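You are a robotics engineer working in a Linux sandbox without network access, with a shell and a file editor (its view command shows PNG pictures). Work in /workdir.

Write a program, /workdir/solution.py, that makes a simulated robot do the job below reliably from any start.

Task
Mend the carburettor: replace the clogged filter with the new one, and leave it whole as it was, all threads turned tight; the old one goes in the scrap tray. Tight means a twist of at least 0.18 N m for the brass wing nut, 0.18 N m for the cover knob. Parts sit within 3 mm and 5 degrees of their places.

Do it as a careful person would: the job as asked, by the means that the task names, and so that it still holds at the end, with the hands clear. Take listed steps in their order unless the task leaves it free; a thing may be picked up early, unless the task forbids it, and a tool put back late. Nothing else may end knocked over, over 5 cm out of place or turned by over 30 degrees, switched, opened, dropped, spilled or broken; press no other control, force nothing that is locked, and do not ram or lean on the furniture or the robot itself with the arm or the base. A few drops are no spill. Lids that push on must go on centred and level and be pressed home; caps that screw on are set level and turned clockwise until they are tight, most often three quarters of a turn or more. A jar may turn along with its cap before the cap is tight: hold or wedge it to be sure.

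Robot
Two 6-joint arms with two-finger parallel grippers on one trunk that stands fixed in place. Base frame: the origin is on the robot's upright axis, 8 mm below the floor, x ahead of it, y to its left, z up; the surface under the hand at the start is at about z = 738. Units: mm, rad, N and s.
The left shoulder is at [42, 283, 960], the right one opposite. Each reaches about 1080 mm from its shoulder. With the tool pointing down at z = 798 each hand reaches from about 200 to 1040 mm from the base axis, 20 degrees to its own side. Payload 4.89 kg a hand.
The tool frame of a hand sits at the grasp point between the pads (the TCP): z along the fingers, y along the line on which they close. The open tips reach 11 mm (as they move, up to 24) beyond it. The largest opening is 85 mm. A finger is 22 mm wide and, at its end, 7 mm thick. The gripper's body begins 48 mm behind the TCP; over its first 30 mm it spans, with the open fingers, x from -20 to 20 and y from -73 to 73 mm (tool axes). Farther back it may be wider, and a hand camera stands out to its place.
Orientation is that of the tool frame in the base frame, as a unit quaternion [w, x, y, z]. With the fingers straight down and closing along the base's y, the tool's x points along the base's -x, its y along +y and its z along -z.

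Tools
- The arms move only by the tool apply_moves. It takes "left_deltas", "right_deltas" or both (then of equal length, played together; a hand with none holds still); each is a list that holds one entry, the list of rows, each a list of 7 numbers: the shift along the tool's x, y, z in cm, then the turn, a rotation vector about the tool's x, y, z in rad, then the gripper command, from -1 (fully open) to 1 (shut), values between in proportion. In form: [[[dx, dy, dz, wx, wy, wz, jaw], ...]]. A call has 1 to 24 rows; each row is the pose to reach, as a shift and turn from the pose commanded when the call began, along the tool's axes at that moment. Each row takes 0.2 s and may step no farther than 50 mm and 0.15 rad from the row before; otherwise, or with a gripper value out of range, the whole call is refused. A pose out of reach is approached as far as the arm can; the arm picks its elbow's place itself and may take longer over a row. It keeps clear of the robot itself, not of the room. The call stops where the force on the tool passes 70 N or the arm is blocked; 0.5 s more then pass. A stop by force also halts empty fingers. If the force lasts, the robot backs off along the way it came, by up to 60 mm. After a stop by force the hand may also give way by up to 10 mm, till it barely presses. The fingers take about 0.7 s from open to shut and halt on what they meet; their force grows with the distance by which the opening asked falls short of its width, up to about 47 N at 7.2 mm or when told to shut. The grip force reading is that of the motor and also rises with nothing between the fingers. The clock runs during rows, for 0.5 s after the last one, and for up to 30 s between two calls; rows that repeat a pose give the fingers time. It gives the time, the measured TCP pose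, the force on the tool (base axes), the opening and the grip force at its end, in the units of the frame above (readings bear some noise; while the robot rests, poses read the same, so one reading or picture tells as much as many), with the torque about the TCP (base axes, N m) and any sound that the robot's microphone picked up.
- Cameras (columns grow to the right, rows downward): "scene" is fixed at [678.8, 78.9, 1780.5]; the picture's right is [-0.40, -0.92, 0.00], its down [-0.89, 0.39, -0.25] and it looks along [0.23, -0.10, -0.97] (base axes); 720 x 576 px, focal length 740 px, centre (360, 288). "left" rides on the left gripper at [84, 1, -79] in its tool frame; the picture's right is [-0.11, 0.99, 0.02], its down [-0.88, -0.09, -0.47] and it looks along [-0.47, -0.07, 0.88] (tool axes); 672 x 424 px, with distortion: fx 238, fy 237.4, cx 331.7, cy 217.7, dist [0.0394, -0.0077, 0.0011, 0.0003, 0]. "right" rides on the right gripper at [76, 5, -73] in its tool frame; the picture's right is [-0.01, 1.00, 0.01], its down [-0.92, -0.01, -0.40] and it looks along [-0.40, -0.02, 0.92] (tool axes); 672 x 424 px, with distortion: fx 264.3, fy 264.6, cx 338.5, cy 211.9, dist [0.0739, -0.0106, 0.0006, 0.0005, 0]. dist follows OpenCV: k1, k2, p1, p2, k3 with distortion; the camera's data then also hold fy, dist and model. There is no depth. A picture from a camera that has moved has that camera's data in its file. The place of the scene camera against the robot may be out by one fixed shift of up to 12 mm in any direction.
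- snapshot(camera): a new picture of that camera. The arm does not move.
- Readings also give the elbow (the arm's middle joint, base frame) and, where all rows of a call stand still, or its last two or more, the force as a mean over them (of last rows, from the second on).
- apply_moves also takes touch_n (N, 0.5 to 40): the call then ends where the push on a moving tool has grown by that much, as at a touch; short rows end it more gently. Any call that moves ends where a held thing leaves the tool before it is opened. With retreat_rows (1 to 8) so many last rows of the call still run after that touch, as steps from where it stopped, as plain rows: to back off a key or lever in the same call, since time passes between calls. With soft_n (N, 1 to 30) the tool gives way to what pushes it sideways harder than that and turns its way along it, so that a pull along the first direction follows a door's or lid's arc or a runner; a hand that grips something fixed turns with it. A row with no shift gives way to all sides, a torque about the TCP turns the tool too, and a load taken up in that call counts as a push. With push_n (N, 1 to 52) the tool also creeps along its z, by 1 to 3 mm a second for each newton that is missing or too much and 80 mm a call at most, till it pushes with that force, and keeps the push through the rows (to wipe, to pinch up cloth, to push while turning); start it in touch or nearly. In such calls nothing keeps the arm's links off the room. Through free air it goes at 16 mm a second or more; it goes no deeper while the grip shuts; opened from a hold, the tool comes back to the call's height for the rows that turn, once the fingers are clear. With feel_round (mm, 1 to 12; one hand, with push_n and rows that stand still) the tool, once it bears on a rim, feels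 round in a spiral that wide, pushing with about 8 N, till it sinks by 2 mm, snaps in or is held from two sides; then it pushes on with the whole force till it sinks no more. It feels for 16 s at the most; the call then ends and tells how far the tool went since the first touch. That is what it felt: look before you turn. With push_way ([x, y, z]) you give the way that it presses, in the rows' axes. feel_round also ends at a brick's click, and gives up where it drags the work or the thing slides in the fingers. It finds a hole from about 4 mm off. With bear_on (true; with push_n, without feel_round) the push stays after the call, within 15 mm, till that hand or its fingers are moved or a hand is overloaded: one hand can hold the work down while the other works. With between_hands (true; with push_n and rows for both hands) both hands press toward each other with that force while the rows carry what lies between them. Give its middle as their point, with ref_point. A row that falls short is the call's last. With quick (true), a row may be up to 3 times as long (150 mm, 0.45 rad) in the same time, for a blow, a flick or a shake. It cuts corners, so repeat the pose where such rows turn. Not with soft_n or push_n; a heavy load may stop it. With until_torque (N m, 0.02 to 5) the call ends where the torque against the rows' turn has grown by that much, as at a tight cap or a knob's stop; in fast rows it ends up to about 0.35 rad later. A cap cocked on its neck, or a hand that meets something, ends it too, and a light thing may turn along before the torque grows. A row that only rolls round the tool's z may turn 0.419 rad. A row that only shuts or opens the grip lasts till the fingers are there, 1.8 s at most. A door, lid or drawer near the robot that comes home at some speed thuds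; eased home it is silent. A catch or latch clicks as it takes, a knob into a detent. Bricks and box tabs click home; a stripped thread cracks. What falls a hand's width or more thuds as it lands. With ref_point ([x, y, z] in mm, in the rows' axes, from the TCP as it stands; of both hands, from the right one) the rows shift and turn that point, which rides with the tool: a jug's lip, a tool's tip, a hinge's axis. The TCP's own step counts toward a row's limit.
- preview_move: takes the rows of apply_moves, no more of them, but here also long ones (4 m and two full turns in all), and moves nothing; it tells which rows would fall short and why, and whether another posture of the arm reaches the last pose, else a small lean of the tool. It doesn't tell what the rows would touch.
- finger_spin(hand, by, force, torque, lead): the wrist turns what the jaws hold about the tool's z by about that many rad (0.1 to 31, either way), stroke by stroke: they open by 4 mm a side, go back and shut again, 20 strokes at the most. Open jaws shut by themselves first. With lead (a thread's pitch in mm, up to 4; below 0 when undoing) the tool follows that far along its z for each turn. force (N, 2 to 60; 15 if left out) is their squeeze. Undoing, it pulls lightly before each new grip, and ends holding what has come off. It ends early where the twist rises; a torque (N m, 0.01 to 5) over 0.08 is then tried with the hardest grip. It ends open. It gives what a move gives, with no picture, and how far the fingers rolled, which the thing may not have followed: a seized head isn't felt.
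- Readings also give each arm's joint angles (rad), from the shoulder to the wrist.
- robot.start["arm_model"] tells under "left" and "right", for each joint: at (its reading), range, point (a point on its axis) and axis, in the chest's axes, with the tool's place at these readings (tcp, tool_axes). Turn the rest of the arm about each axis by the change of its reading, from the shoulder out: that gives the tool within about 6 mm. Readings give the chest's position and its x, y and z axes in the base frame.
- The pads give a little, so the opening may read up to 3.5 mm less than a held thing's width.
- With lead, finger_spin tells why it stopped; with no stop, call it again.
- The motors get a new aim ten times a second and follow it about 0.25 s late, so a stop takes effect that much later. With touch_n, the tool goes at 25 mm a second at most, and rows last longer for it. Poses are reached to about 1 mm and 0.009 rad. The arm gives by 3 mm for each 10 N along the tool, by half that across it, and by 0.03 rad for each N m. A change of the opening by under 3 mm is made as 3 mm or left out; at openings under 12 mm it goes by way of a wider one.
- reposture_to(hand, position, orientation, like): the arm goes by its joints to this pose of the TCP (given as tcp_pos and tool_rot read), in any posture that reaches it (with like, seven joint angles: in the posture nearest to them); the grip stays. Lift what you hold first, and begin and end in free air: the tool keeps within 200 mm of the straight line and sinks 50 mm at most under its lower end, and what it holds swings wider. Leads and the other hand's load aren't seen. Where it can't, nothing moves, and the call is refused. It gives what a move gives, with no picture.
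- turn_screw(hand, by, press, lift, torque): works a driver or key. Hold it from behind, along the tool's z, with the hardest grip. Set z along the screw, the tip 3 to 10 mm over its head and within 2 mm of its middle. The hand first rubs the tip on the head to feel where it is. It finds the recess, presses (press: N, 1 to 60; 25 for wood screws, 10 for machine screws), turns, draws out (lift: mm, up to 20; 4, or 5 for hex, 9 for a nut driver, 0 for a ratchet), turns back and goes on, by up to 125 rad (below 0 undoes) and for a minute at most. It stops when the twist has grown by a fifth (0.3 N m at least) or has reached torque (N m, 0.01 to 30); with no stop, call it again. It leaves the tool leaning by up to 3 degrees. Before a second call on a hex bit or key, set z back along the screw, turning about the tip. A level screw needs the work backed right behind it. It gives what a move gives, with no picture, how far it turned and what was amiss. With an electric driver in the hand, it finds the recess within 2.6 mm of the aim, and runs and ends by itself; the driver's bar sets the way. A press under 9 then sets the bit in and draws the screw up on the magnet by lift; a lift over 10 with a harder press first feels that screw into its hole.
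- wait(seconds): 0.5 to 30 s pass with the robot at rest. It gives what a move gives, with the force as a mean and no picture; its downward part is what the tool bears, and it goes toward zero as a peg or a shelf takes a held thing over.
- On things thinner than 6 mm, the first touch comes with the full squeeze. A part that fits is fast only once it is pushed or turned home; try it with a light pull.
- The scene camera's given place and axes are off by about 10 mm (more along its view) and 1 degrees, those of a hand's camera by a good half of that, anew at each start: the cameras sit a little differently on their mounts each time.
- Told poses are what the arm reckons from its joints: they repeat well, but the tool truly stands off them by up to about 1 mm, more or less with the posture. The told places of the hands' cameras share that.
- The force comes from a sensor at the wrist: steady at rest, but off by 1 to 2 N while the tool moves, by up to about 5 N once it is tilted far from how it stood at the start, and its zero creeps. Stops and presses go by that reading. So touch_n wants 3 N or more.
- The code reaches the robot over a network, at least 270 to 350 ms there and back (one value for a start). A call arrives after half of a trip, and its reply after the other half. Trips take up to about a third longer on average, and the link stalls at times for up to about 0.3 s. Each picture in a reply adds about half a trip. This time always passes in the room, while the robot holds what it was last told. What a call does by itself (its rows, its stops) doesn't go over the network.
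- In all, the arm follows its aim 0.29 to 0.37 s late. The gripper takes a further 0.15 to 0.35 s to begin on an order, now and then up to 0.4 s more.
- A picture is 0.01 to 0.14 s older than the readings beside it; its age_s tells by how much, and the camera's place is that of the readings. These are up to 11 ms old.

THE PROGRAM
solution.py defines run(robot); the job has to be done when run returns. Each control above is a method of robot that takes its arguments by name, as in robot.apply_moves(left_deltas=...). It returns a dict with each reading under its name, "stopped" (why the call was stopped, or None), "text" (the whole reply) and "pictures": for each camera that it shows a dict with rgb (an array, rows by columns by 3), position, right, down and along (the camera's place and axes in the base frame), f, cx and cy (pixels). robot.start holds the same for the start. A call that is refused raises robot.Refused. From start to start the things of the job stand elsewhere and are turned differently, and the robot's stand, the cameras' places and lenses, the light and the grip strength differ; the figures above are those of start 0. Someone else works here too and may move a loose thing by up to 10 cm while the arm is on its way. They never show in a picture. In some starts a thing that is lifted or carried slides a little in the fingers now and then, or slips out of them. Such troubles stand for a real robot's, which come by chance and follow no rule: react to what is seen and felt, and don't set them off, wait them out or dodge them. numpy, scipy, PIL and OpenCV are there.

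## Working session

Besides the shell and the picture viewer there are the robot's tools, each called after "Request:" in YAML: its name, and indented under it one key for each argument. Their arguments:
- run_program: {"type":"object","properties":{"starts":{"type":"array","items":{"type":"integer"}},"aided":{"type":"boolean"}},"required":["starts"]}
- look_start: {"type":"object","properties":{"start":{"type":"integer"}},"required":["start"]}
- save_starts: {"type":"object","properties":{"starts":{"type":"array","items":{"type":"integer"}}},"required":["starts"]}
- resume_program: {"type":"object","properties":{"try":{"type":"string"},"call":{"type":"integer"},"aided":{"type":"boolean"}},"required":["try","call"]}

Start 0 reads:
clock: 0.0
left_tcp_pos: [656.8, 205.3, 1055.8]
left_tool_rot: [0.0, 0.0, 1.0, 0.0]
left_wrist_force: [0.0, 0.1, -0.3]
left_moment: [-0.02, 0.0, 0.0]
left_finger_gap: 85.1
left_grasp_force: 0.0
left_joint angles: [0.133, 0.319, 0.0, 1.421, 1.74, 1.571, 0.133]
left_elbow: [191.1, 395.2, 1364.0]
right_tcp_pos: [624.7, -216.9, 1029.2]
right_tool_rot: [0.001, -0.001, 1.0, 0.001]
right_wrist_force: [0.1, 0.1, -0.2]
right_moment: [-0.01, 0.01, 0.0]
right_finger_gap: 85.1
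right_grasp_force: 0.0
right_joint angles: [0.12, 0.251, 0.0, 1.58, 1.833, 1.571, 0.117]
right_elbow: [164.0, -399.8, 1372.1]
chest position: [-0.0, 0.1, 959.9]
chest axes: [[1.0, 0.0, 0.0], [0.0, 1.0, 0.0], [0.0, 0.0, 1.0]]
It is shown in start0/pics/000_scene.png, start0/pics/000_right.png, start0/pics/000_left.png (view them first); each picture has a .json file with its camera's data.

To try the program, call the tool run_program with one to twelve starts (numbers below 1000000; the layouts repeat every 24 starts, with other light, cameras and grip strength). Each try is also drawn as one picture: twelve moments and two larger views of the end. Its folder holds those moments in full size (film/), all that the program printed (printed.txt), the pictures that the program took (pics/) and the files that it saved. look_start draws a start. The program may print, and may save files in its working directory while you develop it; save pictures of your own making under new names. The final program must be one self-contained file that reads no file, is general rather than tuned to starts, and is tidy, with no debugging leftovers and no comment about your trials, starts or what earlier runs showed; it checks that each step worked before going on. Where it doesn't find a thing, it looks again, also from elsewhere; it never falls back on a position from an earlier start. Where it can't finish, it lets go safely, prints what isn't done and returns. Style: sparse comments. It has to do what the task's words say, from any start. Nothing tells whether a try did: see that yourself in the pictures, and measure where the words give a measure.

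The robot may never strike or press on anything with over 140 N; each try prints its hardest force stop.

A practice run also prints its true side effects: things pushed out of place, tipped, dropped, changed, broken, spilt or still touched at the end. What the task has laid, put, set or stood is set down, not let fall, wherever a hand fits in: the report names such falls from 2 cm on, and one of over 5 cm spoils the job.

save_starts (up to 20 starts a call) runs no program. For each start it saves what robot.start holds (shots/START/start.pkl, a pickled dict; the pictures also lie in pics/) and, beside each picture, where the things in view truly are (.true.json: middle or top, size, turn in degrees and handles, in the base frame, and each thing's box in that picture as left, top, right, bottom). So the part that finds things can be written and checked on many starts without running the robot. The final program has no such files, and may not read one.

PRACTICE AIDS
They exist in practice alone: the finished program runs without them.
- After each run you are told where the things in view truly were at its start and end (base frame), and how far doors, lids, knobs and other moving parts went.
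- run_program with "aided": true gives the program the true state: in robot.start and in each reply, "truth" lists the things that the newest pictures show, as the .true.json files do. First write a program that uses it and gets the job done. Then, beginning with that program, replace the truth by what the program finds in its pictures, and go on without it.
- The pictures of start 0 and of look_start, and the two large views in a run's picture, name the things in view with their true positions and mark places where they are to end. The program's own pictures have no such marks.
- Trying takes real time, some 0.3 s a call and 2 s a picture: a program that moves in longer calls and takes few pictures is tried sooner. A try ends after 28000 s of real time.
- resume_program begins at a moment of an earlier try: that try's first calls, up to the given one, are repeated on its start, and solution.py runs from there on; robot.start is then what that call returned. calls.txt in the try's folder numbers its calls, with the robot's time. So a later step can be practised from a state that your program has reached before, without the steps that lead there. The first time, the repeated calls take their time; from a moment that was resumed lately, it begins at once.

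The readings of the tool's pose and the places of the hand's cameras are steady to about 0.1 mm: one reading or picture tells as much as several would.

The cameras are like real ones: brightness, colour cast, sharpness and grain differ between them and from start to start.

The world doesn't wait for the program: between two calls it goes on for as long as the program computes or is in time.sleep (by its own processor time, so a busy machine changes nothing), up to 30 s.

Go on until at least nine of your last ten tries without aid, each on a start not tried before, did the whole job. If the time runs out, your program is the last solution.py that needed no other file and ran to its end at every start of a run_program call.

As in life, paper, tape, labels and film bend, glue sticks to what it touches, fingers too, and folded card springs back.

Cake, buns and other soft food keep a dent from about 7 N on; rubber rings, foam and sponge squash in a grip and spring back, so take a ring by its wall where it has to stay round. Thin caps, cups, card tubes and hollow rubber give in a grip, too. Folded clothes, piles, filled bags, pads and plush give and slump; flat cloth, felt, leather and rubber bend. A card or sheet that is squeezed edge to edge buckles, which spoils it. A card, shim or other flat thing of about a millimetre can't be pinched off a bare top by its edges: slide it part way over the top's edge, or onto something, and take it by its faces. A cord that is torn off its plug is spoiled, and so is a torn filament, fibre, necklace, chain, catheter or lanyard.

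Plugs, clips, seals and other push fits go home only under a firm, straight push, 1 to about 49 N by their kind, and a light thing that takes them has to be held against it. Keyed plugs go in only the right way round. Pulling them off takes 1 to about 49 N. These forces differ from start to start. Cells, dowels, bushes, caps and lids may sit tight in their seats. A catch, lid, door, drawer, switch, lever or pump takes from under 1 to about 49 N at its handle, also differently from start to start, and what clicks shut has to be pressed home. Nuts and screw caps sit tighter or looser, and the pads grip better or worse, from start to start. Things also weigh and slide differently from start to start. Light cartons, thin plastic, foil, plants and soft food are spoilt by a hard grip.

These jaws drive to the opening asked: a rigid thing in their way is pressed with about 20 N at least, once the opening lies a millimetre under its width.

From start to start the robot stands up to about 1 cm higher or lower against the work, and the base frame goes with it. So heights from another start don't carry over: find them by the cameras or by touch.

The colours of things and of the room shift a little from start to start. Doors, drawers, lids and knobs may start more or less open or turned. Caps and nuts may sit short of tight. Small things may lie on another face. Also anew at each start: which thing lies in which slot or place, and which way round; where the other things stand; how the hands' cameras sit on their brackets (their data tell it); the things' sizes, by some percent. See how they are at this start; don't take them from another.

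```bash
cd /workdir && ls -laR . | head -50 && cat start0/pics/*.json
```

```text
.:
total 16
drwxr-xr-x  4 agent agent 4096 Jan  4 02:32 .
drwxr-xr-x 22 root  root  4096 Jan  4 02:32 ..
drwxr-xr-x  2 agent agent 4096 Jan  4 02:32 pics
drwxr-xr-x  3 agent agent 4096 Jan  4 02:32 start0

./pics:
total 8
drwxr-xr-x 2 agent agent 4096 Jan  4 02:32 .
drwxr-xr-x 4 agent agent 4096 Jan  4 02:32 ..

./start0:
total 12
drwxr-xr-x 3 agent agent 4096 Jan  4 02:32 .
drwxr-xr-x 4 agent agent 4096 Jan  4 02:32 ..
drwxr-xr-x 2 agent agent 4096 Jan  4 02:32 pics

./start0/pics:
total 1156
drwxr-xr-x 2 agent agent   4096 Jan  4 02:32 .
drwxr-xr-x 3 agent agent   4096 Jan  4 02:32 ..
-rw-r--r-- 1 agent agent    274 Jan  1  1970 000_left.json
-rw-r--r-- 1 agent agent 337179 Jan  1  1970 000_left.png
-rw-r--r-- 1 agent agent    275 Jan  1  1970 000_right.json
-rw-r--r-- 1 agent agent 287278 Jan  1  1970 000_right.png
-rw-r--r-- 1 agent agent    196 Jan  1  1970 000_scene.json
-rw-r--r-- 1 agent agent 530046 Jan  1  1970 000_scene.png
{"position": [573.1, 206.9, 1133.5], "right": [0.1082, 0.994, -0.0144], "down": [0.8757, -0.0884, 0.4747], "along": [0.4706, -0.064, -0.8801], "f": 238.0, "cx": 331.7, "cy": 217.7, "fy": 237.4, "dist": [0.0394, -0.0077, 0.0011, 0.0003, 0], "model": "radial", "age_s": 0.128}{"position": [548.2, -211.9, 1101.9], "right": [0.012, 0.9998, -0.0112], "down": [0.9161, -0.0065, 0.4008], "along": [0.4007, -0.0151, -0.916], "f": 264.3, "cx": 338.5, "cy": 211.9, "fy": 264.6, "dist": [0.0739, -0.0106, 0.0006, 0.0005, 0], "model": "radial", "age_s": 0.123}{"position": [678.8, 78.9, 1780.5], "right": [-0.3993, -0.9168, 0.0], "down": [-0.8868, 0.3863, -0.2538], "along": [0.2327, -0.1014, -0.9672], "f": 740.4, "cx": 360.0, "cy": 288.0, "age_s": 0.118}
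```

View /workdir/start0/pics/000_scene.png

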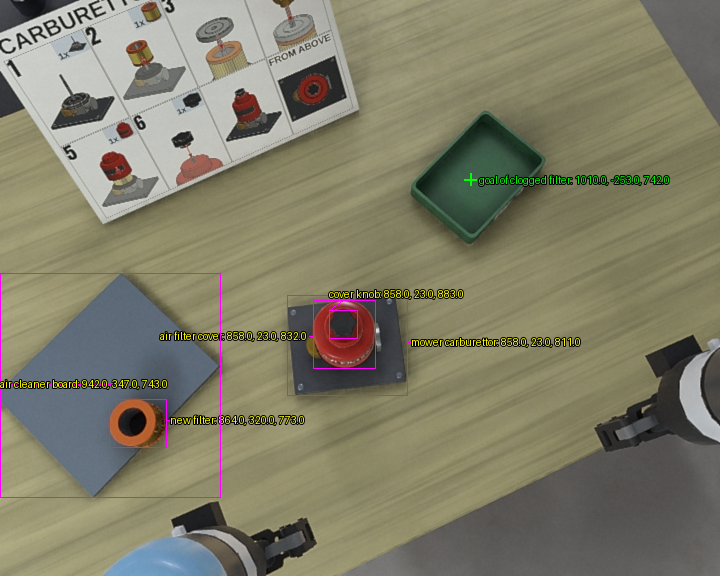

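View /workdir/start0/pics/000_right.png

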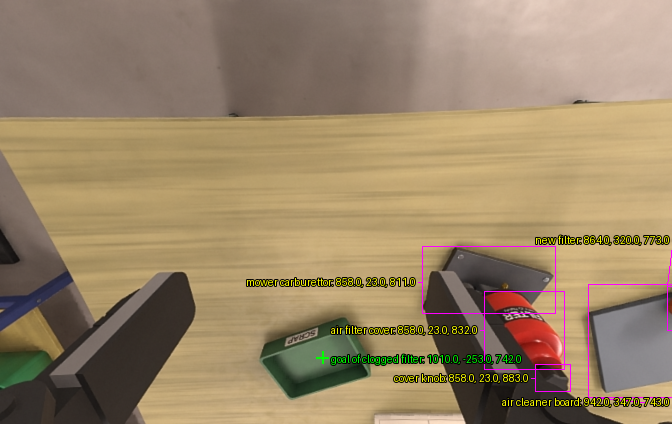

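View /workdir/start0/pics/000_left.png

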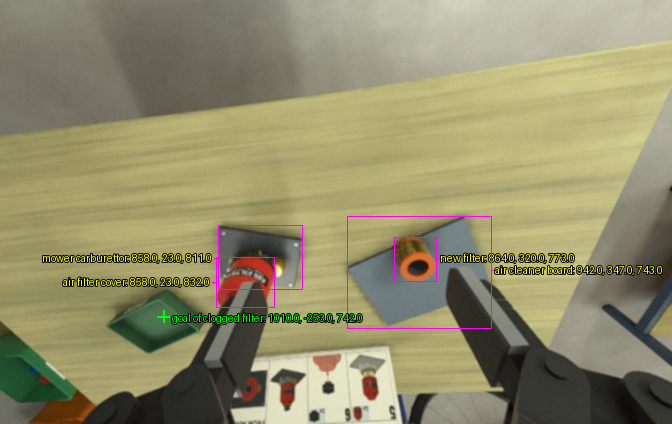

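Request:
save_starts:
  starts: [0,1,2,3,4,5,6,7,8,9,10,11,12,13,14,15,16,17,18,19]

```text
shots/0: start.pkl, pics/000_scene.true.json, pics/000_right.true.json, pics/000_left.true.json
shots/1: start.pkl, pics/000_scene.true.json, pics/000_right.true.json, pics/000_left.true.json
shots/2: start.pkl, pics/000_scene.true.json, pics/000_right.true.json, pics/000_left.true.json
shots/3: start.pkl, pics/000_scene.true.json, pics/000_right.true.json, pics/000_left.true.json
shots/4: start.pkl, pics/000_scene.true.json, pics/000_right.true.json, pics/000_left.true.json
shots/5: start.pkl, pics/000_scene.true.json, pics/000_right.true.json, pics/000_left.true.json
shots/6: start.pkl, pics/000_scene.true.json, pics/000_right.true.json, pics/000_left.true.json
shots/7: start.pkl, pics/000_scene.true.json, pics/000_right.true.json, pics/000_left.true.json
shots/8: start.pkl, pics/000_scene.true.json, pics/000_right.true.json, pics/000_left.true.json
shots/9: start.pkl, pics/000_scene.true.json, pics/000_right.true.json, pics/000_left.true.json
shots/10: start.pkl, pics/000_scene.true.json, pics/000_right.true.json, pics/000_left.true.json
shots/11: start.pkl, pics/000_scene.true.json, pics/000_right.true.json, pics/000_left.true.json
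shots/12: start.pkl, pics/000_scene.true.json, pics/000_right.true.json, pics/000_left.true.json
shots/13: start.pkl, pics/000_scene.true.json, pics/000_right.true.json, pics/000_left.true.json
shots/14: start.pkl, pics/000_scene.true.json, pics/000_right.true.json, pics/000_left.true.json
shots/15: start.pkl, pics/000_scene.true.json, pics/000_right.true.json, pics/000_left.true.json
shots/16: start.pkl, pics/000_scene.true.json, pics/000_right.true.json, pics/000_left.true.json
shots/17: start.pkl, pics/000_scene.true.json, pics/000_right.true.json, pics/000_left.true.json
shots/18: start.pkl, pics/000_scene.true.json, pics/000_right.true.json, pics/000_left.true.json
shots/19: start.pkl, pics/000_scene.true.json, pics/000_right.true.json, pics/000_left.true.json
```

```bash
cd /workdir && ls -R shots | head -40; nproc; free -g; python3 -c "import cv2,scipy,numpy,sys;print(cv2.__version__,scipy.__version__,numpy.__version__,sys.version)"; pip list 2>/dev/null
```

```text
shots:
0
1
10
11
12
13
14
15
16
17
18
19
2
3
4
5
6
7
8
9

shots/0:
pics
start.pkl

shots/0/pics:
000_left.json
000_left.png
000_left.true.json
000_right.json
000_right.png
000_right.true.json
000_scene.json
000_scene.png
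000_scene.true.json

shots/1:
pics
start.pkl
2
               total        used        free      shared  buff/cache   available
Mem:               3           0           3           0           0           3
Swap:              0           0           0
4.12.0 1.16.1 2.3.5 3.13.15 (main, Aug  5 2026, 12:25:43) [GCC 15.3.0]
```

Request:
save_starts:
  starts: [20,21,22,23,24,25,26,27,28,29,30,31,32,33,34,35,36,37,38,39]

```text
shots/20: start.pkl, pics/000_scene.true.json, pics/000_right.true.json, pics/000_left.true.json
shots/21: start.pkl, pics/000_scene.true.json, pics/000_right.true.json, pics/000_left.true.json
shots/22: start.pkl, pics/000_scene.true.json, pics/000_right.true.json, pics/000_left.true.json
shots/23: start.pkl, pics/000_scene.true.json, pics/000_right.true.json, pics/000_left.true.json
shots/24: start.pkl, pics/000_scene.true.json, pics/000_right.true.json, pics/000_left.true.json
shots/25: start.pkl, pics/000_scene.true.json, pics/000_right.true.json, pics/000_left.true.json
shots/26: start.pkl, pics/000_scene.true.json, pics/000_right.true.json, pics/000_left.true.json
shots/27: start.pkl, pics/000_scene.true.json, pics/000_right.true.json, pics/000_left.true.json
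shots/28: start.pkl, pics/000_scene.true.json, pics/000_right.true.json, pics/000_left.true.json
shots/29: start.pkl, pics/000_scene.true.json, pics/000_right.true.json, pics/000_left.true.json
shots/30: start.pkl, pics/000_scene.true.json, pics/000_right.true.json, pics/000_left.true.json
shots/31: start.pkl, pics/000_scene.true.json, pics/000_right.true.json, pics/000_left.true.json
shots/32: start.pkl, pics/000_scene.true.json, pics/000_right.true.json, pics/000_left.true.json
shots/33: start.pkl, pics/000_scene.true.json, pics/000_right.true.json, pics/000_left.true.json
shots/34: start.pkl, pics/000_scene.true.json, pics/000_right.true.json, pics/000_left.true.json
shots/35: start.pkl, pics/000_scene.true.json, pics/000_right.true.json, pics/000_left.true.json
shots/36: start.pkl, pics/000_scene.true.json, pics/000_right.true.json, pics/000_left.true.json
shots/37: start.pkl, pics/000_scene.true.json, pics/000_right.true.json, pics/000_left.true.json
shots/38: start.pkl, pics/000_scene.true.json, pics/000_right.true.json, pics/000_left.true.json
shots/39: start.pkl, pics/000_scene.true.json, pics/000_right.true.json, pics/000_left.true.json
```

```bash
cd /workdir && cat shots/0/pics/000_scene.true.json; echo; cat shots/0/pics/000_left.true.json; echo; python3 -c "
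import pickle
s=pickle.load(open('shots/0/start.pkl','rb'))
for k,v in s.items():
    if k=='pictures':
        for c,p in v.items(): print(c,{a:(b if a!='rgb' else b.shape) for a,b in p.items()})
    else: print(k,repr(v))
"
```

```text
{"time_s": 0.0, "things": [{"name": "mower carburettor", "centre": [858.0, 23.0, 811.0], "size": [155.0, 124.0, 146.0], "yaw": -107.0, "tilt": 0, "foot_top_z": [738.0, 884.0], "box": [287, 295, 407, 395]}, {"name": "new filter", "centre": [864.0, 320.0, 773.0], "size": [60.0, 60.0, 52.0], "yaw": -8.0, "tilt": 0, "foot_top_z": [747.0, 799.0], "box": [109, 399, 166, 447]}, {"name": "air filter cover", "centre": [858.0, 23.0, 832.0], "size": [80.0, 80.0, 83.0], "yaw": -107.0, "tilt": 0, "foot_top_z": [790.0, 873.0], "box": [313, 300, 375, 368]}, {"name": "cover knob", "centre": [858.0, 23.0, 883.0], "size": [33.0, 33.0, 19.0], "yaw": -107.0, "tilt": 0, "foot_top_z": [873.0, 892.0], "box": [329, 310, 357, 338]}, {"name": "scrap tray", "top": [1010.0, -253.0, 742.0], "size": [157.0, 110.0], "yaw": -66.0}, {"name": "air cleaner board", "centre": [942.0, 347.0, 743.0], "size": [239.0, 201.0, 9.0], "yaw": -66.0, "tilt": 0, "foot_top_z": [738.0, 747.0], "box": [0, 273, 220, 497]}]}
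{"time_s": 0.0, "things": [{"name": "mower carburettor", "centre": [858.0, 23.0, 811.0], "size": [155.0, 124.0, 146.0], "yaw": -107.0, "tilt": 0, "foot_top_z": [738.0, 884.0], "box": [218, 225, 302, 289]}, {"name": "new filter", "centre": [864.0, 320.0, 773.0], "size": [60.0, 60.0, 52.0], "yaw": -8.0, "tilt": 0, "foot_top_z": [747.0, 799.0], "box": [394, 237, 436, 281]}, {"name": "air filter cover", "centre": [858.0, 23.0, 832.0], "size": [80.0, 80.0, 83.0], "yaw": -107.0, "tilt": 0, "foot_top_z": [790.0, 873.0], "box": [216, 257, 274, 307]}, {"name": "cover knob", "centre": [858.0, 23.0, 883.0], "size": [33.0, 33.0, 19.0], "yaw": -107.0, "tilt": 0, "foot_top_z": [873.0, 892.0]}, {"name": "scrap tray", "top": [1010.0, -253.0, 742.0], "size": [157.0, 110.0], "yaw": -66.0}, {"name": "air cleaner board", "centre": [942.0, 347.0, 743.0], "size": [239.0, 201.0, 9.0], "yaw": -66.0, "tilt": 0, "foot_top_z": [738.0, 747.0], "box": [347, 216, 491, 328]}]}
stopped None
text 'clock: 0.0\nleft_tcp_pos: [656.8, 205.3, 1055.8]\nleft_tool_rot: [0.0, 0.0, 1.0, 0.0]\nleft_wrist_force: [0.0, 0.1, -0.3]\nleft_moment: [-0.02, 0.0, 0.0]\nleft_finger_gap: 85.1\nleft_grasp_force: 0.0\nleft_joint angles: [0.133, 0.319, 0.0, 1.421, 1.74, 1.571, 0.133]\nleft_elbow: [191.1, 395.2, 1364.0]\nright_tcp_pos: [624.7, -216.9, 1029.2]\nright_tool_rot: [0.001, -0.001, 1.0, 0.001]\nright_wrist_force: [0.1, 0.1, -0.2]\nright_moment: [-0.01, 0.01, 0.0]\nright_finger_gap: 85.1\nright_grasp_force: 0.0\nright_joint angles: [0.12, 0.251, 0.0, 1.58, 1.833, 1.571, 0.117]\nright_elbow: [164.0, -399.8, 1372.1]\nchest position: [-0.0, 0.1, 959.9]\nchest axes: [[1.0, 0.0, 0.0], [0.0, 1.0, 0.0], [0.0, 0.0, 1.0]]'
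clock 0.0
left_tcp_pos [656.8, 205.3, 1055.8]
left_tool_rot [0.0, 0.0, 1.0, 0.0]
left_wrist_force [0.0, 0.1, -0.3]
left_moment [-0.02, 0.0, 0.0]
left_finger_gap 85.1
left_grasp_force 0.0
left_joint angles [0.133, 0.319, 0.0, 1.421, 1.74, 1.571, 0.133]
left_elbow [191.1, 395.2, 1364.0]
right_tcp_pos [624.7, -216.9, 1029.2]
right_tool_rot [0.001, -0.001, 1.0, 0.001]
right_wrist_force [0.1, 0.1, -0.2]
right_moment [-0.01, 0.01, 0.0]
right_finger_gap 85.1
right_grasp_force 0.0
right_joint angles [0.12, 0.251, 0.0, 1.58, 1.833, 1.571, 0.117]
right_elbow [164.0, -399.8, 1372.1]
chest position [-0.0, 0.1, 959.9]
chest axes [[1.0, 0.0, 0.0], [0.0, 1.0, 0.0], [0.0, 0.0, 1.0]]
scene {'position': array([ 678.8,   78.9, 1780.5]), 'right': array([-0.3993, -0.9168,  0.    ]), 'down': array([-0.8868,  0.3863, -0.2538]), 'along': array([ 0.2327, -0.1014, -0.9672]), 'f': 740.4, 'cx': 360.0, 'cy': 288.0, 'age_s': 0.118, 'rgb': (576, 720, 3)}
right {'position': array([ 548.2, -211.9, 1101.9]), 'right': array([ 0.012 ,  0.9998, -0.0112]), 'down': array([ 0.9161, -0.0065,  0.4008]), 'along': array([ 0.4007, -0.0151, -0.916 ]), 'f': 264.3, 'cx': 338.5, 'cy': 211.9, 'fy': 264.6, 'dist': array([ 0.0739, -0.0106,  0.0006,  0.0005,  0.    ]), 'model': 'radial', 'age_s': 0.123, 'rgb': (424, 672, 3)}
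left {'position': array([ 573.1,  206.9, 1133.5]), 'right': array([ 0.1082,  0.994 , -0.0144]), 'down': array([ 0.8757, -0.0884,  0.4747]), 'along': array([ 0.4706, -0.064 , -0.8801]), 'f': 238.0, 'cx': 331.7, 'cy': 217.7, 'fy': 237.4, 'dist': array([ 0.0394, -0.0077,  0.0011,  0.0003,  0.    ]), 'model': 'radial', 'age_s': 0.128, 'rgb': (424, 672, 3)}
arm_model {'left': {'at': [0.13265, 0.31922, 0.00017, 1.41983, 1.73974, 1.5708, 0.13265], 'range': [[-2.96706, 2.96706], [-1.65806, 1.95477], [0.0, 0.0], [0.03491, 2.86234], [-1.15192, 4.76475], [-2.96706, 2.96706], [-3.05433, 3.05433]], 'point': [[60.0, 420.0, 0.0], [41.7, 283.2, 0.0], [41.7, 283.2, 0.0], [191.3, 395.4, 403.5], [574.3, 344.3, 337.9], [557.5, 218.4, 337.9], [656.7, 205.2, 237.9]], 'axis': [[0.0, 0.0, -1.0], [0.1323, 0.9912, 0.0], [0.0, 0.0, 0.0], [0.1323, 0.9912, 0.0], [-0.1323, -0.9912, 0.0], [0.9912, -0.1323, 0.0007], [-0.0006, 0.0002, 1.0]], 'slides': [False, False, False, False, False, False, False], 'tcp': [656.8, 205.1, 95.9], 'tool_axes': [[-1.0, 0.0001, -0.0006], [0.0001, 1.0, -0.0002], [0.0006, -0.0002, -1.0]]}, 'right': {'at': [0.11973, 0.2508, 0.0, 1.57987, 1.83294, 1.5701, 0.11764], 'range': [[-2.96706, 2.96706], [-1.65806, 1.95477], [0.0, 0.0], [0.03491, 2.86234], [-1.15192, 4.76475], [-2.96706, 2.96706], [-3.05433, 3.05433]], 'point': [[60.0, -420.0, 0.0], [43.5, -283.0, 0.0], [43.5, -283.0, 0.0], [163.9, -400.5, 411.7], [540.0, -355.2, 311.0], [524.8, -229.1, 311.0], [624.3, -217.1, 211.2]], 'axis': [[0.0, 0.0, 1.0], [-0.1194, 0.9928, 0.0], [0.0, 0.0, 0.0], [-0.1194, 0.9928, 0.0], [0.1194, -0.9928, 0.0], [-0.9928, -0.1194, -0.0023], [0.0022, 0.001, -1.0]], 'slides': [False, False, False, False, False, False, False], 'tcp': [624.6, -216.9, 69.2], 'tool_axes': [[-1.0, -0.0021, -0.0022], [-0.0021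, 1.0, 0.001], [0.0022, 0.001, -1.0]]}}
```

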